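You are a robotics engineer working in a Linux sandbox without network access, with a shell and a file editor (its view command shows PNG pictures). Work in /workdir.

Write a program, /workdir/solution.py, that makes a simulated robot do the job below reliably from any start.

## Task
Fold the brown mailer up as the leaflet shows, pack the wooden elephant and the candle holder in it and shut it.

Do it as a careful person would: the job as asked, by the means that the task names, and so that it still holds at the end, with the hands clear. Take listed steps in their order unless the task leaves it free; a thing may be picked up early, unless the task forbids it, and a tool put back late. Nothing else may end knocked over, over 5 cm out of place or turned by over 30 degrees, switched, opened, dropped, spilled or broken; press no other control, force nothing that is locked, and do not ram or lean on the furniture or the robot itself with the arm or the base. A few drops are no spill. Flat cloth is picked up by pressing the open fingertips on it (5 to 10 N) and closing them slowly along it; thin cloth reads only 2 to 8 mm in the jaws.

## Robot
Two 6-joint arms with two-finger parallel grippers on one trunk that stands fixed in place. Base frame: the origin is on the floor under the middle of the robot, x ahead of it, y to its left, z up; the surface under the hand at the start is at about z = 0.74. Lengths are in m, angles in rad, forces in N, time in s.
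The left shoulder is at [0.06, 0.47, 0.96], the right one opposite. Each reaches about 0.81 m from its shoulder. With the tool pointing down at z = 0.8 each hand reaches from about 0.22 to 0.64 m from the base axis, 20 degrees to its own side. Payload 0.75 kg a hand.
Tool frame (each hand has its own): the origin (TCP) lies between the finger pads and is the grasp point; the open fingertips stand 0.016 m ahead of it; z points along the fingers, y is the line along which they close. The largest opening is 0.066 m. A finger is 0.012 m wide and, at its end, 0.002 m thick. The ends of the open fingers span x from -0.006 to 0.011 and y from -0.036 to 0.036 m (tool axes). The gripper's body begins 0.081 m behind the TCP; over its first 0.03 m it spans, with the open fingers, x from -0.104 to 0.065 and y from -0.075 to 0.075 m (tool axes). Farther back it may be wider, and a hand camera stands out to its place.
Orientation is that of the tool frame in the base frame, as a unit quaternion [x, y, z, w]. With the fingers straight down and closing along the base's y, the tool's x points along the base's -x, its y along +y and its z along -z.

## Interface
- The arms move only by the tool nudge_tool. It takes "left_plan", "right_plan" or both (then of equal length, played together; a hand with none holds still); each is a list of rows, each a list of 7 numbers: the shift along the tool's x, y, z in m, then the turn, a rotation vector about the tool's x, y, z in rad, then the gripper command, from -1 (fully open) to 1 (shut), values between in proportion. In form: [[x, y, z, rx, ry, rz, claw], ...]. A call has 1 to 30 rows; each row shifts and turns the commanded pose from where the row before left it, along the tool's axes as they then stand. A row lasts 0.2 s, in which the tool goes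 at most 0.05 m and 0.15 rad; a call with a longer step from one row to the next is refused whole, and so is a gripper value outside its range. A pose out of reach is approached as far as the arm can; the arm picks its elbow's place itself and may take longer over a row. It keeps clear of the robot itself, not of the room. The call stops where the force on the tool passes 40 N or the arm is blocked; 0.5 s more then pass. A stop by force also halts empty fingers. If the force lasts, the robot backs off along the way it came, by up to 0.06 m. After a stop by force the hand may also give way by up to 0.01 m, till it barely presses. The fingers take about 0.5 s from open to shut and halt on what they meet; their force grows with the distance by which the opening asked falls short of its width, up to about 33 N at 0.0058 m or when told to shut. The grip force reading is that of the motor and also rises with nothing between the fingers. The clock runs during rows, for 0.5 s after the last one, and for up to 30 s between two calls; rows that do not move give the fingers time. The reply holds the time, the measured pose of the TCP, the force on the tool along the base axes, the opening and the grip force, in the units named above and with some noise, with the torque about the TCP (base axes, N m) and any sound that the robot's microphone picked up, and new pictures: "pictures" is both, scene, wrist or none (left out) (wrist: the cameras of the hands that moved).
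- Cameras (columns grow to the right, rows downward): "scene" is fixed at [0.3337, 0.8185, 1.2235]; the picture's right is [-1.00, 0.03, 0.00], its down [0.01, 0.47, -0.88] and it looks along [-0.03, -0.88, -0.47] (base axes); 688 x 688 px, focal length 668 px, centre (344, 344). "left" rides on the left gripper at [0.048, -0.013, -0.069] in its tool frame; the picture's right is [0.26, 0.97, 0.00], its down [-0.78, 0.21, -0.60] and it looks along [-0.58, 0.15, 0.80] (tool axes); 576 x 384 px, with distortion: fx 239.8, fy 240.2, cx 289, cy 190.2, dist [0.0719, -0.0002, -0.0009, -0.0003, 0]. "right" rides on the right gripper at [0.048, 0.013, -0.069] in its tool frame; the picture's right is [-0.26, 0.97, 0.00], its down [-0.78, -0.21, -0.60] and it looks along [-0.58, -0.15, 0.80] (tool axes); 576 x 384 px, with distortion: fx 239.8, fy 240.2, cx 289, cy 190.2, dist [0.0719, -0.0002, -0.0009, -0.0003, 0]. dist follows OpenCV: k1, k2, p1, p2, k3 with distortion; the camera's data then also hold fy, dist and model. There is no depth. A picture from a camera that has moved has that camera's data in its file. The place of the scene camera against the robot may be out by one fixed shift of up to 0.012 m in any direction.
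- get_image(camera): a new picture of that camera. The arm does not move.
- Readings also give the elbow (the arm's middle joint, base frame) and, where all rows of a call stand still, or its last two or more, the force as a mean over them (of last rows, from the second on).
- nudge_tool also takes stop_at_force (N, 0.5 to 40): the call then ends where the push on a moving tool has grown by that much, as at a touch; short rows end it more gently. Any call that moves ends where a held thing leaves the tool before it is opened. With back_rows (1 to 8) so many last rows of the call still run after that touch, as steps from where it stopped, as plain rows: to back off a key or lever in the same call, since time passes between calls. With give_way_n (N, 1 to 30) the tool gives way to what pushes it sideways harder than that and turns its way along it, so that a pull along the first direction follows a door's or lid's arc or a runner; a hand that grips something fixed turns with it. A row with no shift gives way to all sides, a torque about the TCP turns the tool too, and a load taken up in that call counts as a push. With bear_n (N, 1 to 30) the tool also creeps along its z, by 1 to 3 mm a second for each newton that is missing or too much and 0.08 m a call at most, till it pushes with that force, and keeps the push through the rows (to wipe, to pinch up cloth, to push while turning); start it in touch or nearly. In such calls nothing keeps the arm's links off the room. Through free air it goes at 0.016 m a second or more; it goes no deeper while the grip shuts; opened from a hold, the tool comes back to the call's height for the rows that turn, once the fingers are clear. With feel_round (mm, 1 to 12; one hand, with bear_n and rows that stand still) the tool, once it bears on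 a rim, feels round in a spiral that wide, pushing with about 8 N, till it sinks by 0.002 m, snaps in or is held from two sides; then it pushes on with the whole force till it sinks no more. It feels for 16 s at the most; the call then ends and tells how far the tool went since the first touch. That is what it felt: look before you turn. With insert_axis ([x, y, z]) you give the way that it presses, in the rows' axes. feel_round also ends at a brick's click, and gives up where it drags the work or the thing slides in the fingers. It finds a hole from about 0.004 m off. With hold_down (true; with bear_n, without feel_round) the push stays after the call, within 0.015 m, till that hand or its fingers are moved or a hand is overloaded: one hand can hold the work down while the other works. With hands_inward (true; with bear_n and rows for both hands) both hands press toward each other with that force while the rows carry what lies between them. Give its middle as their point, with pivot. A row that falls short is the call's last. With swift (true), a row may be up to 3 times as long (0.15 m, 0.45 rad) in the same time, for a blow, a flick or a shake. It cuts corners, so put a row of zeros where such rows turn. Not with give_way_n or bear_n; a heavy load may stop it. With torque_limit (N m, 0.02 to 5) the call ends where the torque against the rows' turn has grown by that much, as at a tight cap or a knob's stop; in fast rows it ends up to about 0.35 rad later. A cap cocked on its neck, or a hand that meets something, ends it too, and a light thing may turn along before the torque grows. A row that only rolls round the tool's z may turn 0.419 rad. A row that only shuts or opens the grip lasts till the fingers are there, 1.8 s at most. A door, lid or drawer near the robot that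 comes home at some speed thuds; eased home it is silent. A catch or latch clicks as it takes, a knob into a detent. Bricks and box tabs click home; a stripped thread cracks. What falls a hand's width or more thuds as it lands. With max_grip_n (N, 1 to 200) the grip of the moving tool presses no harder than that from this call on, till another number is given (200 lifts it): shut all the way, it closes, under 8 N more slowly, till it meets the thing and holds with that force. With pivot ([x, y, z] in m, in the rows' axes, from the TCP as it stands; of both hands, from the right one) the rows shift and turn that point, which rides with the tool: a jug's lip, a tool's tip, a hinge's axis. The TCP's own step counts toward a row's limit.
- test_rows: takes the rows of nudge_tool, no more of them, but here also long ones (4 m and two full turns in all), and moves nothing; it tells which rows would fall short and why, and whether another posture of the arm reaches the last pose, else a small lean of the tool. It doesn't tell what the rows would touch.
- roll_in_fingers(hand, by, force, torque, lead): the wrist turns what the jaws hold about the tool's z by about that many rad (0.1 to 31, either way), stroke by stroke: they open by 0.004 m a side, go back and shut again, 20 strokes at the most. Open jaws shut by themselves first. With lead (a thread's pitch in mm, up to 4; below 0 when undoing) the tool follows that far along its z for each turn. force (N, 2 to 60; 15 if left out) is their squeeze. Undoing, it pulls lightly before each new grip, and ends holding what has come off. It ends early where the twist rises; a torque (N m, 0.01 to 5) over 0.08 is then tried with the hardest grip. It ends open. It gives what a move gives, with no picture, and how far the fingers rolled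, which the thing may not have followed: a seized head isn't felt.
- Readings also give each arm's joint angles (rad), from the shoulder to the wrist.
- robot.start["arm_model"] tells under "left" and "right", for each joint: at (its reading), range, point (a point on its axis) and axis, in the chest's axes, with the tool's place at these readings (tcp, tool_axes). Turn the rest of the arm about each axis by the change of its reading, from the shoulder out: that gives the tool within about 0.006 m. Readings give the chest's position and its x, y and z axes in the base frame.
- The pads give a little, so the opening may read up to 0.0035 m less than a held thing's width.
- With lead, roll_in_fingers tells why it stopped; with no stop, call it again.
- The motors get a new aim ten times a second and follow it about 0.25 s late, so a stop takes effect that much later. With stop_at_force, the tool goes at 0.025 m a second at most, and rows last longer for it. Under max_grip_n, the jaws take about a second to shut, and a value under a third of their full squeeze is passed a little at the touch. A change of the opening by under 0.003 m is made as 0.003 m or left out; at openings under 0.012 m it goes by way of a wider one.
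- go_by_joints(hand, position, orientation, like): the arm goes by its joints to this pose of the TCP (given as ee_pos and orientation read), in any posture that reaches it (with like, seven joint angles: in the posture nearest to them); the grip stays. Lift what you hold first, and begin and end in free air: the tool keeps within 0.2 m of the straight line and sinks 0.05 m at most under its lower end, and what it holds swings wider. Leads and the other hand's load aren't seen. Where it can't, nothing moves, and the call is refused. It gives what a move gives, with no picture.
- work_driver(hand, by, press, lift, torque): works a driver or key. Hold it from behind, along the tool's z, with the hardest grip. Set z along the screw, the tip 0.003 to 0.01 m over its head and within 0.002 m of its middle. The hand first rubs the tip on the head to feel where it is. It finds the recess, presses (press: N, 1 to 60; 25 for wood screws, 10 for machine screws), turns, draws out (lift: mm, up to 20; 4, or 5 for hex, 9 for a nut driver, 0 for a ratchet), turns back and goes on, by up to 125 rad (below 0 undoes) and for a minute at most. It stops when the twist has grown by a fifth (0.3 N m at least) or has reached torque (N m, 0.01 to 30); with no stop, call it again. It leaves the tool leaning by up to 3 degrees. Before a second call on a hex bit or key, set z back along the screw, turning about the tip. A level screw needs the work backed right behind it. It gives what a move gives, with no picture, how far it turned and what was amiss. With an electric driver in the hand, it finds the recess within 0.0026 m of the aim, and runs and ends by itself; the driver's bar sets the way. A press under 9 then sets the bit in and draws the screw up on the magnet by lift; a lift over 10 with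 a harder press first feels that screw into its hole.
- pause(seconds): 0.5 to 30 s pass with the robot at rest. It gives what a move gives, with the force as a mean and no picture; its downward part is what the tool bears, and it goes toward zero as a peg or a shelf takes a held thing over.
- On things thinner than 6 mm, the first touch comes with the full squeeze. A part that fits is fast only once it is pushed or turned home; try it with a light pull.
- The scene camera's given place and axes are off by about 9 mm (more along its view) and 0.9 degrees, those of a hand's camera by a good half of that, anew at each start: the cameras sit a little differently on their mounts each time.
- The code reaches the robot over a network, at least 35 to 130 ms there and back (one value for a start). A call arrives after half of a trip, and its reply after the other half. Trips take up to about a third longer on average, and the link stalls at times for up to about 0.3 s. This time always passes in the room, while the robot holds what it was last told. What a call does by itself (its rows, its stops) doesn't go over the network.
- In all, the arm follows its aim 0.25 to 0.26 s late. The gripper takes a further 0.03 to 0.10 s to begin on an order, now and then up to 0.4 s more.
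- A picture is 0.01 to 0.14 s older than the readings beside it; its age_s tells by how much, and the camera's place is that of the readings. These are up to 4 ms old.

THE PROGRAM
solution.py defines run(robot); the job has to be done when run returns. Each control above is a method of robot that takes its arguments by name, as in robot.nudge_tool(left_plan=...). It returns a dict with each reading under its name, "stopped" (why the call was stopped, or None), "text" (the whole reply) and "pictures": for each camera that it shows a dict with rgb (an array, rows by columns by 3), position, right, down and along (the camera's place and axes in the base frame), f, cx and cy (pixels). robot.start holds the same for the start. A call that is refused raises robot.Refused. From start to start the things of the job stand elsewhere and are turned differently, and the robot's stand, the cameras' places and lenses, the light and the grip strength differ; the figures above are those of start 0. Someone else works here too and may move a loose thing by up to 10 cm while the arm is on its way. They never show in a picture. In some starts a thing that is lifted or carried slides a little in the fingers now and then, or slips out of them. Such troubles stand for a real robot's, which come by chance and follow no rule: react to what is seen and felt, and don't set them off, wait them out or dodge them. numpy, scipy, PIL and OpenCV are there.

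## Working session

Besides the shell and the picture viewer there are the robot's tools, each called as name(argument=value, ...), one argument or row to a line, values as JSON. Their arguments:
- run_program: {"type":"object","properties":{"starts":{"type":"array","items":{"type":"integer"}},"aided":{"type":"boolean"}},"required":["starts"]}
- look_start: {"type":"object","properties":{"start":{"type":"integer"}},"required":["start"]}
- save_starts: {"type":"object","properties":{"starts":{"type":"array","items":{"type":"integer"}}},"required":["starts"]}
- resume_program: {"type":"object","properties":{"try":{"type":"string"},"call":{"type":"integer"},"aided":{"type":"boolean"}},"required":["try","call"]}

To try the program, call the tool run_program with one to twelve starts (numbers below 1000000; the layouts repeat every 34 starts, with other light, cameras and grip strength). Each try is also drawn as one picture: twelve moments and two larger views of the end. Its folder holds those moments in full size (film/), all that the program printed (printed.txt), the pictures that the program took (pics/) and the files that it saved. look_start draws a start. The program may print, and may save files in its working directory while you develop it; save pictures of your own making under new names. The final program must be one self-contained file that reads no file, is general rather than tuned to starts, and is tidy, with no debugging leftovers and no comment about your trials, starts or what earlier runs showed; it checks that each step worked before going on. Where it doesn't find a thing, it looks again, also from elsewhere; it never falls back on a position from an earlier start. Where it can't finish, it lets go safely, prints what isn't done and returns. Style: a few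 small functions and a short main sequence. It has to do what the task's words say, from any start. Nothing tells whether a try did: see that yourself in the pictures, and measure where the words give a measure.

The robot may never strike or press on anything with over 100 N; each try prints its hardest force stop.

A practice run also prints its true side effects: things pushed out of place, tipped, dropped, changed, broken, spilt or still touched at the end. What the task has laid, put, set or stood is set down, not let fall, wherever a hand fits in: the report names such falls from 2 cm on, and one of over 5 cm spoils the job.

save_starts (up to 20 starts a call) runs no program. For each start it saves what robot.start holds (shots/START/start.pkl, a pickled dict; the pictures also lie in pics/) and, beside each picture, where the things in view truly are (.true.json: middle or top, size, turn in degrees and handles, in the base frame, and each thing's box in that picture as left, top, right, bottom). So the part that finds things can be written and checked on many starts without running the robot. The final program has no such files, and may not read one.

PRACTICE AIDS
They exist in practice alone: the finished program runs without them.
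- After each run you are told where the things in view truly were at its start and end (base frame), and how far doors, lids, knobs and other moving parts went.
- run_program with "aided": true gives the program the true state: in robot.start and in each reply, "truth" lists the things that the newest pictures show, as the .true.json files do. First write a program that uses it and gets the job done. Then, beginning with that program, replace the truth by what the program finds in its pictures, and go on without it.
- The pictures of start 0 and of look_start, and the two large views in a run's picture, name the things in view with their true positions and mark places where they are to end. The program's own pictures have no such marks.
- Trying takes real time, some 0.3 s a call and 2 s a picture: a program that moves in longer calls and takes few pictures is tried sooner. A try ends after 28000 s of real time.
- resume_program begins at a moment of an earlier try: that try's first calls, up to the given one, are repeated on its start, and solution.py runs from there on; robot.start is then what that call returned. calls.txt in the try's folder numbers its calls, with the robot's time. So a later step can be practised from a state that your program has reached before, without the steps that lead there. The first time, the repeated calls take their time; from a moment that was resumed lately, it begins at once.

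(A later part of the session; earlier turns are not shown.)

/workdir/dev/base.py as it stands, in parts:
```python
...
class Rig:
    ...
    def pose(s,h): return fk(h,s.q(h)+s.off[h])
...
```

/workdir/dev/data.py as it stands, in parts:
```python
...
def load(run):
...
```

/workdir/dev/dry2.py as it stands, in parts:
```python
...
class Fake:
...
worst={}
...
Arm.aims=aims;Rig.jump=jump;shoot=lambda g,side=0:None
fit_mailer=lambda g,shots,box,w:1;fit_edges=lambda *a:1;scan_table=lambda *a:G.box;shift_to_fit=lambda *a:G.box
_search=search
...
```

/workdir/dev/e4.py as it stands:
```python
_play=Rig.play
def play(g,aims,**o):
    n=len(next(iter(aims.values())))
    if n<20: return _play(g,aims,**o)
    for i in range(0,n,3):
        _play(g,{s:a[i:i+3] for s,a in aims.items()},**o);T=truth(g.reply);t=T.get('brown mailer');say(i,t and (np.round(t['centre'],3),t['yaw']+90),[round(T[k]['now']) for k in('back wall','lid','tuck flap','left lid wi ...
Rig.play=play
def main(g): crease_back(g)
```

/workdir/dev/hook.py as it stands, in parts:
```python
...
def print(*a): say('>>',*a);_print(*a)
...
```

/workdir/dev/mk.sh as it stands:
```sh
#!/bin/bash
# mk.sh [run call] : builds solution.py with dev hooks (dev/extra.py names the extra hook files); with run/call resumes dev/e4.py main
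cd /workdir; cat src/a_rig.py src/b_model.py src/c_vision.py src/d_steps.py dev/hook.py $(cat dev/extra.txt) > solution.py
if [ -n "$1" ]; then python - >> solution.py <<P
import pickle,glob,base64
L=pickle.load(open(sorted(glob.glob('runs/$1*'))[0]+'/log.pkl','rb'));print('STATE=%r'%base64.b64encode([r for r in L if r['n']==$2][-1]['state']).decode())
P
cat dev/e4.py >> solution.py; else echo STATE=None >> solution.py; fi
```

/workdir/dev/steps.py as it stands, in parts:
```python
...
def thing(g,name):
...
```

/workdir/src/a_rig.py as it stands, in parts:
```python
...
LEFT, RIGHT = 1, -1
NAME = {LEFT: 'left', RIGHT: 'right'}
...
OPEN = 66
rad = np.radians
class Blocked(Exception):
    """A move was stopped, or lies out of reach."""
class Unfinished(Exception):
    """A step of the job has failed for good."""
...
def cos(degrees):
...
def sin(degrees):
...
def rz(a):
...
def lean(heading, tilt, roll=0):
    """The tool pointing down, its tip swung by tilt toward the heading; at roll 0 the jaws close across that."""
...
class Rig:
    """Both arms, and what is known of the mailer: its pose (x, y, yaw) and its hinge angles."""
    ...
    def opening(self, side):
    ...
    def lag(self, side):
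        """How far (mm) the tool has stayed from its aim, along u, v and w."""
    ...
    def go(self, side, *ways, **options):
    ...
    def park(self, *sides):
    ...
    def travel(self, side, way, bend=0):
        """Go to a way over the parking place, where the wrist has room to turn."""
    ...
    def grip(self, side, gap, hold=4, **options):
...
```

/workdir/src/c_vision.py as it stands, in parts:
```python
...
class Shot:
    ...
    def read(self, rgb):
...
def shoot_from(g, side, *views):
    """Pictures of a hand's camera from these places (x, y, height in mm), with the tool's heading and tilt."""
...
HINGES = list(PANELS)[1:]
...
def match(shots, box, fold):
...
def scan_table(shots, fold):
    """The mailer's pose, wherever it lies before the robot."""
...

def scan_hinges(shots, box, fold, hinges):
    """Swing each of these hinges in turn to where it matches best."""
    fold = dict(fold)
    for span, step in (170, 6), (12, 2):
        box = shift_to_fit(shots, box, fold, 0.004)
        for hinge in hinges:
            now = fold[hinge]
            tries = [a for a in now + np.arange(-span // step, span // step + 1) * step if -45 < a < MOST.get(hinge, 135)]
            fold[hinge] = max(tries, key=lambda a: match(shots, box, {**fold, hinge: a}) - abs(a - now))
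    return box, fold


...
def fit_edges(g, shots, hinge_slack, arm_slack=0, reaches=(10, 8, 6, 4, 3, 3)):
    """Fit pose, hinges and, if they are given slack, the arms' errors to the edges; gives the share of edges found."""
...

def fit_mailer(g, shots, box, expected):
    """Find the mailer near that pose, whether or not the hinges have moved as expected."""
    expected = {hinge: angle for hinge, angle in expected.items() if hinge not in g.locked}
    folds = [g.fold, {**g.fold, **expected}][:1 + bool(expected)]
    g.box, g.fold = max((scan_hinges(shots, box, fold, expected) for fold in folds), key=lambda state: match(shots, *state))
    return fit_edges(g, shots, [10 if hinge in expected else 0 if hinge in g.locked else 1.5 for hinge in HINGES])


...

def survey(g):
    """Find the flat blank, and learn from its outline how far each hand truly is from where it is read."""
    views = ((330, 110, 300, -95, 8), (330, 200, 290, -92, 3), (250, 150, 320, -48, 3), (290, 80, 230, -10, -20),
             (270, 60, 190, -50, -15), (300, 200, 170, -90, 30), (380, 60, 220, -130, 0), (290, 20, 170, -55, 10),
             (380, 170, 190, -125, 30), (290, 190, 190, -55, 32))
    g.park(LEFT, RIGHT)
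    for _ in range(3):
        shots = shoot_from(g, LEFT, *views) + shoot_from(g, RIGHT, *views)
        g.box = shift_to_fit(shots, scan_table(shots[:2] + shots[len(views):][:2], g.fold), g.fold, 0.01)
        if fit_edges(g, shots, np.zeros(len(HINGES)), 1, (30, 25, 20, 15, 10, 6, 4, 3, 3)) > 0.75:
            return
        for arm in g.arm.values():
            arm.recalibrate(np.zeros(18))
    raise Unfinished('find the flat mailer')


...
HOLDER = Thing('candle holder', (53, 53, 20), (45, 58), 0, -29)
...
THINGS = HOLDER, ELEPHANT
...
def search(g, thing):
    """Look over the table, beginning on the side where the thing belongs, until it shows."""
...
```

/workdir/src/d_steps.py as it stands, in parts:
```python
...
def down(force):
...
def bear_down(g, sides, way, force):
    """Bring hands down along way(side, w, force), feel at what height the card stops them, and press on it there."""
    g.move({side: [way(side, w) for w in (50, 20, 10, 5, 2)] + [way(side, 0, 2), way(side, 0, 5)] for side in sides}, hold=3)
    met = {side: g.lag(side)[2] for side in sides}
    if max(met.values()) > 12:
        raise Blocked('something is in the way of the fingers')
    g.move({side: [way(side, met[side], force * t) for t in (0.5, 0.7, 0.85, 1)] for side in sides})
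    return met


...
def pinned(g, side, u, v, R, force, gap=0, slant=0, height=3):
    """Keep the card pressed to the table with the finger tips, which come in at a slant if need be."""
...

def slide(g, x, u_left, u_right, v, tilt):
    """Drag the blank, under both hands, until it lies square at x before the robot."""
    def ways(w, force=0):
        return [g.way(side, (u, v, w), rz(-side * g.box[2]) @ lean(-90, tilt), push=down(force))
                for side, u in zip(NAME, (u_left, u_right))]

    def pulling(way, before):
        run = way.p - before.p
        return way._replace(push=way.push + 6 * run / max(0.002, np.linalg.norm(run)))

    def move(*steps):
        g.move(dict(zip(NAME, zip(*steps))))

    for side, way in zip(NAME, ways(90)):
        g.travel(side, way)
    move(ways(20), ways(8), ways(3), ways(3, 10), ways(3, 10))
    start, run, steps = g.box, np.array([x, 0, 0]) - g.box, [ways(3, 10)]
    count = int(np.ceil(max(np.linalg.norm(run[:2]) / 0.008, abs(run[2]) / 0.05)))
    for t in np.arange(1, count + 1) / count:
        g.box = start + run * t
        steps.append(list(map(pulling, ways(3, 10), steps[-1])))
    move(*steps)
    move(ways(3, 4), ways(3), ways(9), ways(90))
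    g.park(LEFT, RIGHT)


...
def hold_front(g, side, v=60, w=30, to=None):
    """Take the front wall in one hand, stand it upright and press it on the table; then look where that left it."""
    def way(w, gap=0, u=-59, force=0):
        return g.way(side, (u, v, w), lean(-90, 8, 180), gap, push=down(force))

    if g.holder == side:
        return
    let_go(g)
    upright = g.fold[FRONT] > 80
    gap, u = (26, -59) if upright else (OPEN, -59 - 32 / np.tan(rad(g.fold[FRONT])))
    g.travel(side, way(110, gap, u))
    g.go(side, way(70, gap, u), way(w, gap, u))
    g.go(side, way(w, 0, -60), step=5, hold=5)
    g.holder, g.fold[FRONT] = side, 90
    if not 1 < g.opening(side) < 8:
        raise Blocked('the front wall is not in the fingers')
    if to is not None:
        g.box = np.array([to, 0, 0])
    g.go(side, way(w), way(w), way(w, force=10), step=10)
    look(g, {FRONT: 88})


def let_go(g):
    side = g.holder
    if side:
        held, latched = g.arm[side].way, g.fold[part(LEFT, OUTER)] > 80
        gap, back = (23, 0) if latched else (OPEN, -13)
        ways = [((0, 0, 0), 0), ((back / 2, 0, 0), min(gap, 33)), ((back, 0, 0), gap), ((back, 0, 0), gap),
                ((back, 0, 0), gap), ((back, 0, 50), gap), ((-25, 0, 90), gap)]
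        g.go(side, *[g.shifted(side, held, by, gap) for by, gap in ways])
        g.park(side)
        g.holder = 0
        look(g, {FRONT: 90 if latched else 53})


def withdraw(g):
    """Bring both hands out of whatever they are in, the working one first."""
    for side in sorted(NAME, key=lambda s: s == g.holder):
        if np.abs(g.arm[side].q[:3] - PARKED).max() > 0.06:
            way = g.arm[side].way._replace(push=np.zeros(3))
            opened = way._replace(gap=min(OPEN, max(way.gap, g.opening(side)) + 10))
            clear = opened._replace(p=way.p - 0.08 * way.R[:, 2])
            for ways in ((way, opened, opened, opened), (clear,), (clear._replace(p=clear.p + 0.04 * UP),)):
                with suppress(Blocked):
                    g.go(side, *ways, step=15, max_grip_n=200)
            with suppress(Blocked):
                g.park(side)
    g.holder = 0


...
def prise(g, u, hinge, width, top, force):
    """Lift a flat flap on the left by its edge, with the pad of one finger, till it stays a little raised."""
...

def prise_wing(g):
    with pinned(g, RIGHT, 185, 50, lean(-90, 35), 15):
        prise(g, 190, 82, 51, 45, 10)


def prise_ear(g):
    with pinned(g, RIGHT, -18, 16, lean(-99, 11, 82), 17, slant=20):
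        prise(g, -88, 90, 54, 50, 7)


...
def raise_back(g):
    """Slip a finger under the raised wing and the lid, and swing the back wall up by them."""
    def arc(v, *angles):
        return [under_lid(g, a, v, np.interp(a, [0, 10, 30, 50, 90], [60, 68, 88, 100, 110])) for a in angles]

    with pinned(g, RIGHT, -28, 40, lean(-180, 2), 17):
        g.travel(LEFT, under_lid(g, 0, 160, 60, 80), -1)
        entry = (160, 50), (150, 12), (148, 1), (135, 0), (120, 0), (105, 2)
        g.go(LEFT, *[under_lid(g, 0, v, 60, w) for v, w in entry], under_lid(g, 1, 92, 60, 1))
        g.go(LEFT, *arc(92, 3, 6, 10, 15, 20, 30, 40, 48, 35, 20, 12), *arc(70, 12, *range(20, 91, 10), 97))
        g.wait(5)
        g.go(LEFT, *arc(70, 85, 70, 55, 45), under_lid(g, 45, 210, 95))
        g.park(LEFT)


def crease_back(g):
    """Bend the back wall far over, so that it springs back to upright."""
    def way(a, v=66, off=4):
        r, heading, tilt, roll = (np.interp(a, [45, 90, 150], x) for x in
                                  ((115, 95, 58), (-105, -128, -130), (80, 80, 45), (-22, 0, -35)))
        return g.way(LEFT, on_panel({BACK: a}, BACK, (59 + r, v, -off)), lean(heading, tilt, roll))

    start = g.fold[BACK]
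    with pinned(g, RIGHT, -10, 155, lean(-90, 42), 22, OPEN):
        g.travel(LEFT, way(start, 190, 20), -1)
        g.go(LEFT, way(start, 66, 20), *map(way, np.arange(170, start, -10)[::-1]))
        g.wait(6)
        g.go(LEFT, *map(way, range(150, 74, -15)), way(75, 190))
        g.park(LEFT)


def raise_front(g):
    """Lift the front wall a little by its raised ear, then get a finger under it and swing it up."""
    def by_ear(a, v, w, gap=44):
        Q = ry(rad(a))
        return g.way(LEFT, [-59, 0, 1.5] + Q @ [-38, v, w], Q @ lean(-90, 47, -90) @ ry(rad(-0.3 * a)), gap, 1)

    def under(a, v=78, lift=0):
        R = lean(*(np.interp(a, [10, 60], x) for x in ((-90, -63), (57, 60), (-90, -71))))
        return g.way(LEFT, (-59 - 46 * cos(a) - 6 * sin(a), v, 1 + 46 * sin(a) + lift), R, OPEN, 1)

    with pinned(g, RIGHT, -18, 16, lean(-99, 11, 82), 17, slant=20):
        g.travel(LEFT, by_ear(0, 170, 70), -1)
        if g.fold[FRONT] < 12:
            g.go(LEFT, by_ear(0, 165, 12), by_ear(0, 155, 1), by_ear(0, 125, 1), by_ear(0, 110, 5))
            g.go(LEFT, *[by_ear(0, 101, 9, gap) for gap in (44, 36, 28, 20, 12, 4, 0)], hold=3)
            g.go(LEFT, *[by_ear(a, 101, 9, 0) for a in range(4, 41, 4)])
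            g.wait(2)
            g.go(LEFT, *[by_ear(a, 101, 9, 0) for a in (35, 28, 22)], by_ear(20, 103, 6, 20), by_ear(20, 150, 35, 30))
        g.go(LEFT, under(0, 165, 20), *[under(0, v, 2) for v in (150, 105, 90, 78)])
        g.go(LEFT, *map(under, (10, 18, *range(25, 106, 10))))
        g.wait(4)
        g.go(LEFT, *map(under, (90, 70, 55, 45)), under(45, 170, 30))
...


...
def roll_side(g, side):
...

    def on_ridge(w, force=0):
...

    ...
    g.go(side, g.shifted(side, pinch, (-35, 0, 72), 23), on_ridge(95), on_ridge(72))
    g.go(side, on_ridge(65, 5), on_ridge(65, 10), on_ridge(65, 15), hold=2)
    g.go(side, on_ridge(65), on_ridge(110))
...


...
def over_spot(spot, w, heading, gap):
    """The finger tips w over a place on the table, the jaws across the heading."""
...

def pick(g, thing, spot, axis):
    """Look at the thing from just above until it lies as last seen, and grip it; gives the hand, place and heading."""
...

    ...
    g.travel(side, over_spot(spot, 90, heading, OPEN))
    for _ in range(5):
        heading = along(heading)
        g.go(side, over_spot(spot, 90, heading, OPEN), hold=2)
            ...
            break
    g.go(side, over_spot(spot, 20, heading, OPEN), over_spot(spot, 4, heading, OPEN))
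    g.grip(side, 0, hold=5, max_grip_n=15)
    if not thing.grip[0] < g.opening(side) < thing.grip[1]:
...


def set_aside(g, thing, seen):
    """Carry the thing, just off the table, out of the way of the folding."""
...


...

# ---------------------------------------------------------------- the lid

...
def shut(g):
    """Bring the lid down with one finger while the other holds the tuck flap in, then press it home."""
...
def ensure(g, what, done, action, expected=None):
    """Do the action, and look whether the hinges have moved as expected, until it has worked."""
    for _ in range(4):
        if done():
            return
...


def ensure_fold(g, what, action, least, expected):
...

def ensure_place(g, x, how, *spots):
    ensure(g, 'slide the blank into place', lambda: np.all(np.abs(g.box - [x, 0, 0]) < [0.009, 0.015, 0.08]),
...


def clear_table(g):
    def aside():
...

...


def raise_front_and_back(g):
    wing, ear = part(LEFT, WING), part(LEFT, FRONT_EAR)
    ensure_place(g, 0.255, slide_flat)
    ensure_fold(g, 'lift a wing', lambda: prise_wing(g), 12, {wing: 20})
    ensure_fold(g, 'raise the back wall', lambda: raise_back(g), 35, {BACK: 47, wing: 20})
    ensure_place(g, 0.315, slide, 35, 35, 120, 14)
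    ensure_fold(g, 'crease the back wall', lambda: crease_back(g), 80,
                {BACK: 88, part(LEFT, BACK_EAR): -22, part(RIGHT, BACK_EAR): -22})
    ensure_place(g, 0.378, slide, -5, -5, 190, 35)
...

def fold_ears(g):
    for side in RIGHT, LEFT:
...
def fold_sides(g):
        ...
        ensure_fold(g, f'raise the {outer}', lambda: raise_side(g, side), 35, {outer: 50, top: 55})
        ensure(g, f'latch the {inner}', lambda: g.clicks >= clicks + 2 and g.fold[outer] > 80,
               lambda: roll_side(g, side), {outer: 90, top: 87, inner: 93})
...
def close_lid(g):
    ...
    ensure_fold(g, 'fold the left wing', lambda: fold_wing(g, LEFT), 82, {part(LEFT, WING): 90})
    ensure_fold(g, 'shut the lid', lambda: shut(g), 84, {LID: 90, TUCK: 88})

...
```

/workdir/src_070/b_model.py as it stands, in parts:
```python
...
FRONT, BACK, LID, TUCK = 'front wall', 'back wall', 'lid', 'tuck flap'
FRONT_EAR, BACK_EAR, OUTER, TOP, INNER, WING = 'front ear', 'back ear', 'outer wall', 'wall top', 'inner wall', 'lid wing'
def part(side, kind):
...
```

```bash
cd /workdir; rm -rf src_071; cp -r src src_071; python - <<'E'
import re
p='src/d_steps.py';s=open(p).read()
def rep(a,b,n=1):
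    global s
    assert s.count(a)==n,(a,s.count(a));s=s.replace(a,b)
def between(a,b,new):
    global s
    i=s.index(a);j=s.index(b,i);s=s[:i]+new+s[j:]
rep("way(side, met[side], force * t) for t in (0.5, 0.7, 0.85, 1)] for side in sides})",
    "way(side, met[side] + 6 * (1 - t), force * t) for t in (0.5, 0.7, 0.85, 1)] for side in sides})")
between("def slide(g, x, u_left","def let_go",'''def drag(g, goal, spots):
    """Press each hand on its spot (u, v and lean), and drag the blank under them to that pose."""
    def way(side, w, force=0):
        u, v, R = spots[side]
        return g.way(side, (u, v, 3 + w), rz(-side * g.box[2]) @ R, push=down(force))

    for side in spots:
        g.travel(side, way(side, 85))
    met = bear_down(g, spots, way, 11)
    start, run, ways = g.box, goal - g.box, {side: [g.arm[side].way] for side in spots}
    count = int(np.ceil(max(np.linalg.norm(run[:2]) / 0.008, abs(run[2]) / 0.05, 1)))
    for t in np.arange(1, count + 1) / count:
        g.box = start + run * t
        for side, steps in ways.items():
            step = way(side, met[side], 11)
            pull = step.p - steps[-1].p
            steps.append(step._replace(push=step.push + 6 * pull / max(0.002, np.linalg.norm(pull))))
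    g.move(ways)
    g.move({side: [way(side, w, 4), way(side, w), way(side, w + 6), way(side, 85)] for side, w in met.items()})
    g.park(*spots)


def back_stage(g):
    """0 while the back wall lies flat, 1 while it leans, 2 once it stands."""
    return np.searchsorted([15, 60], g.fold[BACK])


def draw_out(g):
    """Drag the mailer out from under the robot's platform, with one hand in its middle."""
    u, tilt = ((110, 5), (45, 5), (-5, -8))[back_stage(g)]
    drag(g, g.box + [0.06, 0, 0], {RIGHT: (u, 0, lean(-180, tilt))})


def slide(g, x):
    """Drag the blank toward x by spots that its walls leave free, as far as these stay clear of the platform."""
    def u_at(side, ahead):
        return (1000 * (ahead - g.box[0]) + v * side * np.sin(g.box[2])) / np.cos(g.box[2])

    least, most, v, tilt = ((40, 100, 118, 14), (35, 35, 120, 14), (-5, 20, 190, 35))[back_stage(g)]
    us = {side: min(np.clip(u_at(side, 0.3), least, most), u_at(side, 0.41)) for side in NAME}
    if any(u < u_at(side, 0.26) for side, u in us.items()):
        return draw_out(g)
    goal = [max(x, 0.275 - min(us.values()) / 1000), 0, 0]
    drag(g, goal, {side: (u, v, lean(-90, tilt)) for side, u in us.items()})


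def lies_at(g, x, slack=1):
    return np.all(np.abs(g.box - [x, 0, 0]) < slack * np.array([0.01, 0.015, 0.08]))


def place(g, x):
    """See to it that the blank lies square at x before the robot."""
    ensure(g, 'slide the blank into place', lambda: lies_at(g, x), lambda: slide(g, x))


def hold_front(g, side, v=60, w=30, x=0.385):
    """Take the front wall in one hand, stand it upright, bring the mailer to x and press it on the table there."""
    def way(w, gap=0, u=-59, force=0):
        return g.way(side, (u, v, w), lean(-90, 8, 180), gap, push=down(force))

    if g.holder == side and lies_at(g, x, 3):
        return
    let_go(g)
    upright = g.fold[FRONT] > 80
    gap, u = (26, -59) if upright else (OPEN, -59 - 32 / np.tan(rad(max(g.fold[FRONT], 35))))
    ensure(g, 'draw the mailer out', lambda: way(w, gap, u).p[0] - gap / 2000 > 0.205, lambda: draw_out(g))
    g.travel(side, way(110, gap, u))
    g.go(side, way(70, gap, u), way(w, gap, u))
    g.go(side, way(w, 0, -60), step=5, hold=5)
    g.holder, g.fold[FRONT] = side, 90
    if not 1 < g.opening(side) < 8:
        raise Blocked('the front wall is not in the fingers')
    g.box = np.array([x, 0, 0])
    g.go(side, way(w), way(w), way(w, force=10), step=10, turn=0.05)
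    look(g, {FRONT: 88})


''')
rep('''def prise_wing(g):
    with pinned(g, RIGHT, 185, 50, lean(-90, 35), 15):
        prise(g, 190, 82, 51, 45, 10)''','''def prise_wing(g):
    place(g, 0.255)
    with pinned(g, RIGHT, 185, 50, lean(-90, 35), 18):
        prise(g, 190, 82, 51, 45, 8.5)''')
rep('''def prise_ear(g):
''','''def prise_ear(g):
    place(g, 0.378)
''')
rep('''    with pinned(g, RIGHT, -28, 40, lean(-180, 2), 17):''','''    if g.fold[BACK] < 8:
        ensure_fold(g, 'lift a wing', lambda: prise_wing(g), 12, {part(LEFT, WING): 20})
    place(g, 0.255)
    with pinned(g, RIGHT, -28, 40, lean(-180, 2), 17):''')
rep('''    start = g.fold[BACK]
    with pinned(g, RIGHT, -10, 155, lean(-90, 42), 22, OPEN):''','''    place(g, 0.315)
    start = g.fold[BACK]
    with pinned(g, RIGHT, -10, 155, lean(-90, 42), 19, OPEN):''')
rep('''    with pinned(g, RIGHT, -18, 16, lean(-99, 11, 82), 17, slant=20):
        g.travel(LEFT, by_ear''','''    if g.fold[FRONT] < 12:
        ensure_fold(g, 'lift an ear', lambda: prise_ear(g), 12, {part(LEFT, FRONT_EAR): 22})
    place(g, 0.378)
    with pinned(g, RIGHT, -18, 16, lean(-99, 11, 82), 17, slant=20):
        g.travel(LEFT, by_ear''')
rep("on_ridge(65, 10), on_ridge(65, 15), hold=2)","on_ridge(65, 10), on_ridge(65, 15), on_ridge(65, 18), hold=2)")
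# things
rep('''    g.go(side, over_spot(spot, 20, heading, OPEN), over_spot(spot, 4, heading, OPEN))
''','''    lower(g, side, *[over_spot(spot, w, heading, OPEN) for w in (30, 20, 14, 9, 4)])
''')
rep('''def pick(g, thing''','''def lower(g, side, *ways):
    g.go(side, *ways)
    if np.linalg.norm(g.lag(side)) > 7:
        raise Blocked('something is in the way')


def pick(g, thing''')
between("def set_aside","# ---------------------------------------------------------------- the lid",'''def set_down(g, side, spot, heading):
    g.go(side, over_spot(spot, 12, heading, 0), over_spot(spot, 4, heading, 0), step=15)
    g.grip(side, OPEN, max_grip_n=200)
    g.go(side, over_spot(spot, 90, heading, OPEN))
    g.park(side)


def set_aside(g, thing, seen):
    """Carry the thing, just off the table, out of the way of the folding."""
    side, spot, heading = pick(g, thing, *seen)
    g.go(side, over_spot(spot, 12, heading, 0))
    set_down(g, side, np.array([0.31, 0.45 * side]), heading)


def pack(g, thing):
    """Carry the thing, low as long as may be, to its place in the mailer; take it back if that is not free."""
    def way(u, w, gap=0):
        return g.way(side, (u, side * thing.berth, w), lean(-180, -10), gap)

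    centre(g, 0.385)
    side, spot, heading = pick(g, thing, *search(g, thing))
    loose = g.opening(side) + 8
    near = g.way(side, (-25, 200, 0), np.eye(3)).p[:2]
    turn = np.linspace(heading, np.degrees(g.box[2]) - 180 * side, 5)
    path = [over_spot(spot + (near - spot) * t, w, a, 0) for t, w, a in zip((0, 0.3, 0.6, 0.85, 1), (25, 25, 25, 50, 85), turn)]
    g.go(side, *path)
    if g.opening(side) < 10:
        raise Blocked(f'the {thing.name} has slipped out')
    try:
        lower(g, side, way(-10, 85), way(-5, 70), way(-3, 48))
        lower(g, side, way(0, 20), way(0, 13), way(0, 7))
    except Blocked:
        g.go(side, way(-10, 85), *path[::-1])
        set_down(g, side, spot, heading)
        raise
    g.grip(side, loose, max_grip_n=200)
    g.go(side, way(-8, 60, loose), way(-25, 120, loose))
    g.park(side)


''')
rep('''def withdraw(g):''','''def centre(g, x):
    """Free both hands, with the mailer standing near x before the robot."""
    if not lies_at(g, x, 3):
        hold_front(g, LEFT if g.box[1] > 0 else RIGHT, 28, 20, x)
    let_go(g)


def withdraw(g):''')
rep('''    let_go(g)
    if g.fold[LID] > 30 and''','''    centre(g, 0.375) if g.fold[LID] < 30 else let_go(g)
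    if g.fold[LID] > 30 and''')
rep("for _ in range(4):\n        if done()","for _ in range(5):\n        if done()")
between("def ensure_place","def clear_table","")
between("def raise_front_and_back","def fold_ears",'''def raise_front_and_back(g):
    ensure_fold(g, 'raise the back wall', lambda: raise_back(g), 35, {BACK: 47, part(LEFT, WING): 20})
    ensure_fold(g, 'crease the back wall', lambda: crease_back(g), 78,
                {BACK: 88, part(LEFT, BACK_EAR): -22, part(RIGHT, BACK_EAR): -22})
    ensure_fold(g, 'raise the front wall', lambda: raise_front(g), 42, {FRONT: 53, part(LEFT, FRONT_EAR): 25})


''')
rep("g.fold[outer] > 80,","g.fold[outer] > 70,")
rep("held, latched = g.arm[side].way, g.fold[part(LEFT, OUTER)] > 80","held, latched = g.arm[side].way, bool(g.locked)")
rep("lambda: shut(g), 84,","lambda: shut(g), 82,")
open(p,'w').write(s)

p='src/c_vision.py';s=open(p).read()
rep('''def scan_hinges(shots, box, fold, hinges):
    """Swing each of these hinges in turn to where it matches best."""''','''def scan_hinges(shots, box, fold, hinges, cost=1):
    """Swing each of these hinges in turn to where it matches best, at that cost for each degree."""''')
rep("{**fold, hinge: a}) - abs(a - now))","{**fold, hinge: a}) - cost * abs(a - now))")
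between("def fit_mailer","def survey",'''def fit_hinges(g, moved):
    return fit_edges(g, g.shots, [0 if hinge in g.locked else 10 if hinge in moved else 1.5 for hinge in HINGES])


def fit_expected(g, box, fold, expected):
    """Find the mailer near that pose, whether or not the hinges have moved as expected."""
    folds = [fold, {**fold, **expected}][:1 + bool(expected)]
    states = [scan_hinges(g.shots, box, fold, expected) for fold in folds]
    g.box, g.fold = max(states, key=lambda state: match(g.shots, *state))
    return fit_hinges(g, expected)


def fit_others(g, expected):
    """Find the flaps that have been moved unawares."""
    fold = g.fold
    flaps = [hinge for hinge in HINGES if hinge not in g.locked and (hinge in expected or not hinge.endswith((TOP, INNER)))]
    g.box, g.fold = scan_hinges(g.shots, g.box, fold, flaps, 3)
    return fit_hinges(g, [hinge for hinge in flaps if hinge in expected or g.fold[hinge] != fold[hinge]])


def look(g, expected=None):
    """Update the mailer's pose and hinge angles from fresh pictures, and take more where they don't agree with it."""
    free, x = [side for side in NAME if side != g.holder], np.clip(1000 * g.box[0] + 15, 300, 390)
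    beside, before = (x, 195, 290, -92, 3), (250, 150, 320, -48, 3)
    high, low = (300, 240, 400, -75, 8), (x - 30, 260, 170, -85, 22)
    expected = {hinge: angle for hinge, angle in (expected or {}).items() if hinge not in g.locked}
    box, fold, g.shots = g.box, g.fold, []
    first = (beside, low) if expected.get(LID, 0) > 80 else (beside, before)[:3 - len(free)]
    for views, enough in (first, 0.72), ((high, before), 0.6):
        for side in free:
            g.shots += shoot_from(g, side, *views)
        found = fit_expected(g, box, fold, expected)
        if found < 0.6:
            found = fit_expected(g, scan_table(g.shots[-3:], {**fold, **expected}), fold, expected)
        if found < 0.8:
            found = fit_others(g, expected)
        if found > enough:
            return
    raise Unfinished('find the mailer')


''')
open(p,'w').write(s)
E
python dev/relook.py 071_start13:267 071_start13:304 071_start13:326 070_start25:389 070_start25:399 070_start7:643 070_start7:705
```

```text
== 071_start13:267
267 [0.79 0.98]  [-1.   0.8 -0. ] 10s
== 071_start13:304
304 [0.41 0.42 0.51 0.53 0.2  0.85]  [-0.8  0.4 -0. ] lbe*=12/-6 32s
== 071_start13:326
326 [0.81]  [-0.9  0.6 -0. ] lbe=29/-6 0s
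== 070_start25:389
== 070_start25:399
399 [0.47 0.47 0.9 ]  [-0.7 -0.6  0.1] B*=28/20 lid=21/32 10s
== 070_start7:643
643 [0.84]  [-1.1 -1.9  0.3] 1s
== 070_start7:705
705 [0.81]  [-1.   1.4  0.1] 1s
```

```bash
cd /workdir; python - <<'E'
p='src/d_steps.py';s=open(p).read()
def rep(a,b,n=1):
    global s
    assert s.count(a)==n,(a,s.count(a));s=s.replace(a,b)
rep("    centre(g, 0.375) if g.fold[LID] < 30 else let_go(g)\n","    if g.fold[LID] < 30:\n        centre(g, 0.375)\n    let_go(g)\n")
rep("    g.travel(side, way(110, gap, u))\n","    g.travel(side, way(110, gap, u - 25 * upright))\n")
open(p,'w').write(s)
s=open('dev/dry2.py').read()
i=s.index('fit_mailer=');s=s[:i]+'''fit_expected=lambda g,box,fold,w:(g.fold.update(w),1)[1];fit_edges=lambda *a:1;scan_table=lambda *a:G.box;shift_to_fit=lambda *a:G.box
_search,_ensure,_look=search,ensure,look
def ensure(g,what,done,action,w=None):
    def act():
        g.held=46 if 'aside' in what or 'pack' in what else 2
        if 'draw' in what or 'slide' in what: g.slides+=1
        try: action()
        except Blocked as e:
            import traceback;print('layout',g.layout,what,e,[f'{f.name}:{f.lineno}' for f in traceback.extract_tb(e.__traceback__)][1:4]);g.park(1,-1)
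        if 'aside' in what: g.things[what[8:-6]]=(np.array([.31,.45*np.sign(g.things[what[8:-6]][0][1])]),g.things[what[8:-6]][1])
        if 'pack' in what: g.packed.add(what[9:])
        g.clicks+=2;g.held=2
        if g.left==0: raise StopIteration
        if 'slide' not in what and 'draw' not in what:
            g.left-=1;g.steps+=1
            if g.steps==g.when:
                a,r=g.rng.uniform(0,6.28),g.rng.uniform(.04,.1);g.box=g.box+[r*np.cos(a),r*np.sin(a),g.rng.uniform(-.45,.45)];g.layout=(g.layout,what,*(g.box*[1000,1000,57.3]).round().astype(int).tolist());g.left=1
    _ensure(g,what,done,act,w)
search=lambda g,t:g.things[t.name];sight=lambda s,t:G.things[t.name];is_packed=lambda g,t:t.name in g.packed
MODE=sys.argv[1]
for n in map(int,sys.argv[2:]):
    FULL=MODE=='full';L=n%34 if MODE!='shove' else 0;T={t['name']:t for f in glob.glob(f'shots/{L}/pics/*.true.json') for t in json.load(open(f))['things']}
    G=g=Rig(Fake(L));g.n=g.steps=g.slides=0;g.layout=n;g.held=0;g.packed=set();m=T['brown mailer'];g.box=np.array([*m['centre'][:2],rad(m['yaw']+90)]);g.things={t.name:(np.array(T[t.name]['centre'][:2]),T[t.name]['yaw']) for t in THINGS}
    g.rng=np.random.default_rng(n);g.when=2+n%20 if MODE=='shove' else -1;g.left=99
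    try:
        if FULL: survey(g)
        else: g.park(1,-1)
        if MODE=='start': clear_table(g);place(g,.255);print(g.slides,end=' ');continue
        for st in clear_table,raise_front_and_back,fold_ears,fold_sides,pack_things,close_lid: st(g)
        print('calls',g.n)
        if FULL:
            g.fold.update({LID:54,TUCK:57});shut(g);g.fold.update({LID:75,TUCK:95});shut(g);sight=lambda *a:None
            with suppress(Unfinished): _search(g,HOLDER)
    except StopIteration: pass
    except Unfinished as e: print('UNFINISHED',g.layout,e)
for k,v in worst.items(): print(*k[0],k[1],v)
'''
open('dev/dry2.py','w').write(s)
E
(time python dev/dry2.py full 5) > /tmp/a.txt 2>&1 & (time python dev/dry2.py start $(seq 0 33)) > /tmp/b.txt 2>&1; wait; cat /tmp/a.txt /tmp/b.txt
```

```text
calls 532
prise 927 l.hands (18, 5)
prise 928 r.hands (18, 5)
raise_front 1003 l.limit (3, 5)
raise_front 1007 l.hands (14, 5)
square_back 1048 l.limit (5, 5)
square_back 1049 l.limit (5, 5)
raise_side 1073 l.hands (20, 5)
roll_side 1093 l.hands (13, 5)
roll_side 1095 l.hands (11, 5)
roll_side 1097 l.hands (19, 5)
roll_side 1098 l.hands (19, 5)
roll_side 1099 l.hands (19, 5)
roll_side 1100 l.hands (19, 5)
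raise_side 1073 r.hands (20, 5)
roll_side 1093 r.hands (13, 5)
roll_side 1095 r.hands (11, 5)
roll_side 1097 r.hands (19, 5)
roll_side 1098 r.hands (19, 5)
roll_side 1099 r.hands (19, 5)
roll_side 1100 r.hands (19, 5)
shut 1263 l.elbow (17, 5)

real	0m18.150s
user	0m17.975s
sys	0m0.032s
1 1 1 1 1 1 1 1 1 1 1 1 1 1 1 1 1 1 1 1 1 1 1 1 1 2 1 1 1 1 0 1 1 1 
real	0m22.390s
user	0m21.977s
sys	0m0.116s
```

```bash
cd /workdir; (python dev/dry2.py shove $(seq 0 99)) > /tmp/a.txt 2>&1 & (python dev/dry2.py shove $(seq 100 199)) > /tmp/b.txt 2>&1; wait; cat /tmp/a.txt /tmp/b.txt | grep -v '^calls' | cut -c1-230
```

```text
layout (2, 'raise the back wall', 251, 58, 16) slide the blank into place a joint of the right arm is at its end ['<lambda>:852', 'slide:841', 'draw_out:830']
layout (14, 'latch the right inner wall', 415, -54, 10) pack the candle holder the front wall is not in the fingers ['<lambda>:1338', 'pack:1164', 'centre:893']
layout (14, 'latch the right inner wall', 415, -54, 10) pack the wooden elephant the front wall is not in the fingers ['<lambda>:1338', 'pack:1164', 'centre:893']
layout (15, 'pack the candle holder', 354, -83, -8) pack the wooden elephant the front wall is not in the fingers ['<lambda>:1338', 'pack:1164', 'centre:893']
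layout (30, 'stand the back wall upright', 391, 65, -21) raise the left outer wall a joint of the right arm is at its end ['<lambda>:1328', 'raise_side:1066', 'hold_front:867']
layout (30, 'stand the back wall upright', 391, 65, -21) latch the left inner wall a joint of the right arm is at its end ['<lambda>:1330', 'roll_side:1090', 'hold_front:867']
layout (33, 'raise the right outer wall', 316, 26, 21) latch the right inner wall a joint of the left arm is at its end ['<lambda>:1330', 'roll_side:1090', 'hold_front:866']
layout (33, 'raise the right outer wall', 316, 26, 21) pack the candle holder a joint of the left arm is at its end ['<lambda>:1338', 'pack:1164', 'centre:893']
layout (34, 'latch the right inner wall', 477, 2, -13) pack the candle holder the front wall is not in the fingers ['<lambda>:1338', 'pack:1164', 'centre:893']
layout (34, 'latch the right inner wall', 477, 2, -13) pack the wooden elephant the front wall is not in the fingers ['<lambda>:1338', 'pack:1164', 'centre:893']
layout (35, 'pack the candle holder', 350, 57, 22) pack the wooden elephant a joint of the left arm is at its end ['<lambda>:1338', 'pack:1164', 'centre:893']
layout (35, 'pack the candle holder', 350, 57, 22) fold the right wing a joint of the left arm is at its end ['<lambda>:1342', 'fold_wing:1197', 'hold_front:866']
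layout (37, 'fold the right wing', 352, -76, -22) fold the tuck flap a joint of the right arm is at its end ['<lambda>:1343', 'fold_tuck:1215', 'hold_front:866']
layout (37, 'fold the right wing', 352, -76, -22) fold the left wing a joint of the right arm is at its end ['<lambda>:1344', 'fold_wing:1197', 'hold_front:866']
layout (39, 'fold the left wing', 303, -1, -19) shut the lid a joint of the right arm is at its end ['<lambda>:1345', 'shut:1255', 'centre:893']
layout (54, 'latch the right inner wall', 397, 70, -22) pack the candle holder the front wall is not in the fingers ['<lambda>:1338', 'pack:1164', 'centre:893']
layout (54, 'latch the right inner wall', 397, 70, -22) pack the wooden elephant the front wall is not in the fingers ['<lambda>:1338', 'pack:1164', 'centre:893']
layout (55, 'pack the candle holder', 430, -80, -15) pack the wooden elephant the front wall is not in the fingers ['<lambda>:1338', 'pack:1164', 'centre:893']
layout (56, 'pack the wooden elephant', 379, -41, 25) fold the right wing a joint of the left arm is at its end ['<lambda>:1342', 'fold_wing:1197', 'hold_front:866']
layout (59, 'fold the left wing', 299, -47, -20) shut the lid a joint of the right arm is at its end ['<lambda>:1345', 'shut:1255', 'centre:893']
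layout (70, 'stand the back wall upright', 324, 57, -9) draw the mailer out a joint of the right arm is at its end ['<lambda>:865', 'draw_out:830', 'drag:817']
layout (74, 'latch the right inner wall', 441, -44, 9) pack the candle holder the front wall is not in the fingers ['<lambda>:1338', 'pack:1164', 'centre:893']
layout (74, 'latch the right inner wall', 441, -44, 9) pack the wooden elephant the front wall is not in the fingers ['<lambda>:1338', 'pack:1164', 'centre:893']
layout (75, 'pack the candle holder', 396, 48, 8) pack the wooden elephant the front wall is not in the fingers ['<lambda>:1338', 'pack:1164', 'centre:893']
layout (81, 'lift a wing', 207, 21, 21) slide the blank into place a joint of the right arm is at its end ['<lambda>:852', 'slide:841', 'draw_out:830']
layout (94, 'latch the right inner wall', 391, 87, 11) pack the candle holder the front wall is not in the fingers ['<lambda>:1338', 'pack:1164', 'centre:893']
layout (94, 'latch the right inner wall', 391, 87, 11) pack the wooden elephant the front wall is not in the fingers ['<lambda>:1338', 'pack:1164', 'centre:893']
layout (95, 'pack the candle holder', 293, -24, -14) pack the wooden elephant a joint of the right arm is at its end ['<lambda>:1338', 'pack:1164', 'centre:893']
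drag 807 r.limit (6, (2, 'raise the back wall', 251, 58, 16))
drag 807 r.elbow (14, (2, 'raise the back wall', 251, 58, 16))
bear_down 779 r.limit (1, (2, 'raise the back wall', 251, 58, 16))
bear_down 779 r.elbow (19, (2, 'raise the back wall', 251, 58, 16))
bear_down 783 r.limit (1, (2, 'raise the back wall', 251, 58, 16))
drag 817 r.limit (1, (2, 'raise the back wall', 251, 58, 16))
raise_front 1003 l.limit (3, (3, 'crease the back wall', 362, 28, 16))
hold_front 867 r.finger/plat (6, (89, 'fold the left front ear in', 308, -39, 12))
square_back 1048 l.limit (5, (8, 'fold the left back ear in', 339, 88, -9))
square_back 1049 l.limit (5, (8, 'fold the left back ear in', 339, 88, -9))
hold_front 866 r.limit (-5, (59, 'fold the left wing', 299, -47, -20))
hold_front 867 r.limit (5, (58, 'fold the tuck flap', 341, 87, -13))
hold_front 868 r.limit (5, (58, 'fold the tuck flap', 341, 87, -13))
shut 1263 l.elbow (17, (18, 'fold the tuck flap', 308, 49, -11))
bear_down 779 r.bigcam/plat (12, (87, 'fold the right front ear in', 306, -37, -17))
bear_down 783 r.bigcam/plat (12, (87, 'fold the right front ear in', 306, -37, -17))
drag 817 r.bigcam/plat (12, (87, 'fold the right front ear in', 306, -37, -17))
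act 41 r.limit (-5, (59, 'fold the left wing', 299, -47, -20))
hold_front 866 l.limit (-4, (56, 'pack the wooden elephant', 379, -41, 25))
act 41 l.limit (-4, (56, 'pack the wooden elephant', 379, -41, 25))
bear_down 779 r.finger/plat (3, (63, 'crease the back wall', 222, -37, -16))
bear_down 779 r.rail/plat (8, (63, 'crease the back wall', 222, -37, -16))
bear_down 783 r.rail/plat (8, (63, 'crease the back wall', 222, -37, -16))
bear_down 783 r.finger/plat (3, (63, 'crease the back wall', 222, -37, -16))
drag 817 r.rail/plat (8, (63, 'crease the back wall', 222, -37, -16))
drag 817 r.finger/plat (3, (63, 'crease the back wall', 222, -37, -16))
drag 818 r.bigcam/plat (12, (63, 'crease the back wall', 222, -37, -16))
hold_front 867 l.limit (5, (76, 'pack the wooden elephant', 419, -93, 9))
hold_front 868 l.limit (5, (76, 'pack the wooden elephant', 419, -93, 9))
layout (114, 'latch the right inner wall', 378, -48, -3) pack the candle holder the front wall is not in the fingers ['<lambda>:1338', 'pack:1164', 'centre:893']
layout (114, 'latch the right inner wall', 378, -48, -3) pack the wooden elephant the front wall is not in the fingers ['<lambda>:1338', 'pack:1164', 'centre:893']
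layout (115, 'pack the candle holder', 362, -73, 2) pack the wooden elephant the front wall is not in the fingers ['<lambda>:1338', 'pack:1164', 'centre:893']
layout (134, 'latch the right inner wall', 454, -14, 2) pack the candle holder the front wall is not in the fingers ['<lambda>:1338', 'pack:1164', 'centre:893']
layout (134, 'latch the right inner wall', 454, -14, 2) pack the wooden elephant the front wall is not in the fingers ['<lambda>:1338', 'pack:1164', 'centre:893']
layout (135, 'pack the candle holder', 331, -17, 21) pack the wooden elephant the front wall is not in the fingers ['<lambda>:1338', 'pack:1164', 'centre:893']
layout (135, 'pack the candle holder', 331, -17, 21) fold the right wing a joint of the left arm is at its end ['<lambda>:1342', 'fold_wing:1197', 'hold_front:866']
layout (154, 'latch the right inner wall', 316, -40, -15) pack the candle holder the front wall is not in the fingers ['<lambda>:1338', 'pack:1164', 'centre:893']
layout (154, 'latch the right inner wall', 316, -40, -15) pack the wooden elephant a joint of the right arm is at its end ['<lambda>:1338', 'pack:1164', 'centre:893']
layout (155, 'pack the candle holder', 351, 83, -7) pack the wooden elephant the front wall is not in the fingers ['<lambda>:1338', 'pack:1164', 'centre:893']
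layout (174, 'latch the right inner wall', 464, -43, 22) pack the candle holder the front wall is not in the fingers ['<lambda>:1338', 'pack:1164', 'centre:893']
layout (174, 'latch the right inner wall', 464, -43, 22) pack the wooden elephant the front wall is not in the fingers ['<lambda>:1338', 'pack:1164', 'centre:893']
layout (175, 'pack the candle holder', 319, -28, -22) pack the wooden elephant a joint of the right arm is at its end ['<lambda>:1338', 'pack:1164', 'centre:893']
layout (178, 'fold the tuck flap', 378, -43, -26) fold the left wing a joint of the right arm is at its end ['<lambda>:1344', 'fold_wing:1197', 'hold_front:866']
layout (178, 'fold the tuck flap', 378, -43, -26) shut the lid a joint of the right arm is at its end ['<lambda>:1345', 'shut:1255', 'centre:893']
layout (194, 'latch the right inner wall', 446, -69, -12) pack the candle holder the front wall is not in the fingers ['<lambda>:1338', 'pack:1164', 'centre:893']
layout (194, 'latch the right inner wall', 446, -69, -12) pack the wooden elephant the front wall is not in the fingers ['<lambda>:1338', 'pack:1164', 'centre:893']
layout (195, 'pack the candle holder', 429, 10, 15) pack the wooden elephant the front wall is not in the fingers ['<lambda>:1338', 'pack:1164', 'centre:893']
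layout (199, 'fold the left wing', 340, -68, -22) shut the lid a joint of the right arm is at its end ['<lambda>:1345', 'shut:1255', 'centre:893']
bear_down 779 r.rail/plat (8, (103, 'crease the back wall', 295, 49, -16))
bear_down 783 r.rail/plat (8, (103, 'crease the back wall', 295, 49, -16))
drag 817 r.rail/plat (8, (103, 'crease the back wall', 295, 49, -16))
raise_front 1003 l.limit (2, (184, 'lift an ear', 453, 8, 20))
square_back 1048 l.limit (5, (108, 'fold the left back ear in', 433, -61, -20))
square_back 1049 l.limit (5, (108, 'fold the left back ear in', 433, -61, -20))
bear_down 779 r.bigcam/plat (12, (186, 'fold the right back ear in', 310, -23, 19))
bear_down 783 r.bigcam/plat (12, (186, 'fold the right back ear in', 310, -23, 19))
drag 817 r.bigcam/plat (12, (186, 'fold the right back ear in', 310, -23, 19))
shut 1263 l.elbow (17, (118, 'fold the tuck flap', 462, -41, -11))
hold_front 867 r.finger/plat (10, (130, 'stand the back wall upright', 342, 13, -10))
hold_front 866 l.limit (-5, (135, 'pack the candle holder', 331, -17, 21))
act 41 l.limit (-5, (135, 'pack the candle holder', 331, -17, 21))
bear_down 779 r.finger/plat (11, (143, 'crease the back wall', 231, 51, 0))
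bear_down 783 r.finger/plat (11, (143, 'crease the back wall', 231, 51, 0))
drag 817 r.finger/plat (11, (143, 'crease the back wall', 231, 51, 0))
drag 818 r.bigcam/plat (12, (143, 'crease the back wall', 231, 51, 0))
hold_front 867 l.limit (1, (186, 'fold the right back ear in', 310, -23, 19))
hold_front 868 l.limit (4, (186, 'fold the right back ear in', 310, -23, 19))
hold_front 866 r.limit (-4, (175, 'pack the candle holder', 319, -28, -22))
hold_front 867 r.limit (6, (154, 'latch the right inner wall', 316, -40, -15))
hold_front 868 r.limit (7, (154, 'latch the right inner wall', 316, -40, -15))
act 41 r.limit (-4, (175, 'pack the candle holder', 319, -28, -22))
let_go 884 r.limit (6, (154, 'latch the right inner wall', 316, -40, -15))
```

```bash
cd /workdir; python - <<'E'
p='src/d_steps.py';s=open(p).read()
def rep(a,b,n=1):
    global s
    assert s.count(a)==n,(a,s.count(a));s=s.replace(a,b)
rep("{RIGHT: (u, 0, lean(-180, tilt))})","{LEFT if g.box[1] > 0 else RIGHT: (u, 0, lean(-180, tilt))})")
rep('''        return
    let_go(g)
    upright''','''        return
    if side * g.box[2] > 0.2:  # this wrist does not turn so far
        hold_front(g, -side, v, w, x)
    let_go(g)
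    upright''')
rep("hold_front(g, LEFT if g.box[1] > 0 else RIGHT, 28, 20, x)","hold_front(g, LEFT if g.box[2] < 0 else RIGHT, 28, 20, x)")
open(p,'w').write(s)
s=open('dev/dry2.py').read()
s=s.replace("search=lambda g,t:g.things[t.name];","def search(g,t):\n    g.held=46;return g.things[t.name]\n").replace("g.held=46 if 'aside' in what or 'pack' in what else 2","g.held=46 if 'aside' in what else 2")
open('dev/dry2.py','w').write(s)
E
(python dev/dry2.py shove $(seq 0 99)) > /tmp/a.txt 2>&1 & (python dev/dry2.py shove $(seq 100 199)) > /tmp/b.txt 2>&1; wait; cat /tmp/a.txt /tmp/b.txt | grep -v '^calls' | cut -c1-200
```

```text
raise_front 1005 l.limit (3, (3, 'crease the back wall', 362, 28, 16))
hold_front 869 r.finger/plat (6, (89, 'fold the left front ear in', 308, -39, 12))
square_back 1050 l.limit (5, (8, 'fold the left back ear in', 339, 88, -9))
square_back 1051 l.limit (5, (8, 'fold the left back ear in', 339, 88, -9))
hold_front 868 r.limit (2, (18, 'fold the tuck flap', 308, 49, -11))
hold_front 869 r.limit (5, (18, 'fold the tuck flap', 308, 49, -11))
hold_front 870 r.limit (5, (18, 'fold the tuck flap', 308, 49, -11))
shut 1265 l.elbow (17, (18, 'fold the tuck flap', 308, 49, -11))
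bear_down 779 r.bigcam/plat (12, (63, 'crease the back wall', 222, -37, -16))
bear_down 783 r.bigcam/plat (12, (63, 'crease the back wall', 222, -37, -16))
drag 817 r.bigcam/plat (12, (63, 'crease the back wall', 222, -37, -16))
bear_down 779 r.finger/plat (3, (63, 'crease the back wall', 222, -37, -16))
bear_down 779 r.rail/plat (8, (63, 'crease the back wall', 222, -37, -16))
bear_down 783 r.rail/plat (8, (63, 'crease the back wall', 222, -37, -16))
bear_down 783 r.finger/plat (3, (63, 'crease the back wall', 222, -37, -16))
drag 817 r.rail/plat (8, (63, 'crease the back wall', 222, -37, -16))
drag 817 r.finger/plat (3, (63, 'crease the back wall', 222, -37, -16))
drag 818 r.bigcam/plat (12, (63, 'crease the back wall', 222, -37, -16))
bear_down 779 l.bigcam/plat (12, (68, 'fold the left back ear in', 295, 9, 9))
bear_down 783 l.bigcam/plat (12, (68, 'fold the left back ear in', 295, 9, 9))
drag 817 l.bigcam/plat (12, (68, 'fold the left back ear in', 295, 9, 9))
hold_front 869 l.limit (5, (76, 'pack the wooden elephant', 419, -93, 9))
hold_front 870 l.limit (5, (76, 'pack the wooden elephant', 419, -93, 9))
hold_front 869 l.finger/plat (11, (87, 'fold the right front ear in', 306, -37, -17))
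bear_down 779 r.rail/plat (8, (103, 'crease the back wall', 295, 49, -16))
bear_down 783 r.rail/plat (8, (103, 'crease the back wall', 295, 49, -16))
drag 817 r.rail/plat (8, (103, 'crease the back wall', 295, 49, -16))
raise_front 1005 l.limit (2, (184, 'lift an ear', 453, 8, 20))
square_back 1050 l.limit (5, (108, 'fold the left back ear in', 433, -61, -20))
square_back 1051 l.limit (5, (108, 'fold the left back ear in', 433, -61, -20))
bear_down 779 r.bigcam/plat (12, (109, 'fold the left front ear in', 298, -24, 13))
bear_down 783 r.bigcam/plat (12, (109, 'fold the left front ear in', 298, -24, 13))
drag 817 r.bigcam/plat (12, (109, 'fold the left front ear in', 298, -24, 13))
shut 1265 l.elbow (17, (118, 'fold the tuck flap', 462, -41, -11))
hold_front 869 r.finger/plat (6, (165, 'raise the front wall', 305, 17, 14))
bear_down 779 l.finger/plat (11, (143, 'crease the back wall', 231, 51, 0))
bear_down 779 l.bigcam/plat (12, (169, 'fold the left front ear in', 300, 13, -2))
bear_down 783 l.finger/plat (11, (143, 'crease the back wall', 231, 51, 0))
bear_down 783 l.bigcam/plat (12, (169, 'fold the left front ear in', 300, 13, -2))
drag 817 l.bigcam/plat (12, (169, 'fold the left front ear in', 300, 13, -2))
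drag 817 l.finger/plat (11, (143, 'crease the back wall', 231, 51, 0))
drag 818 l.bigcam/plat (12, (143, 'crease the back wall', 231, 51, 0))
```

```bash
cd /workdir; dev/mk.sh; python -c "import ast;ast.parse(open('solution.py').read())"
```

```text
(no output)
```

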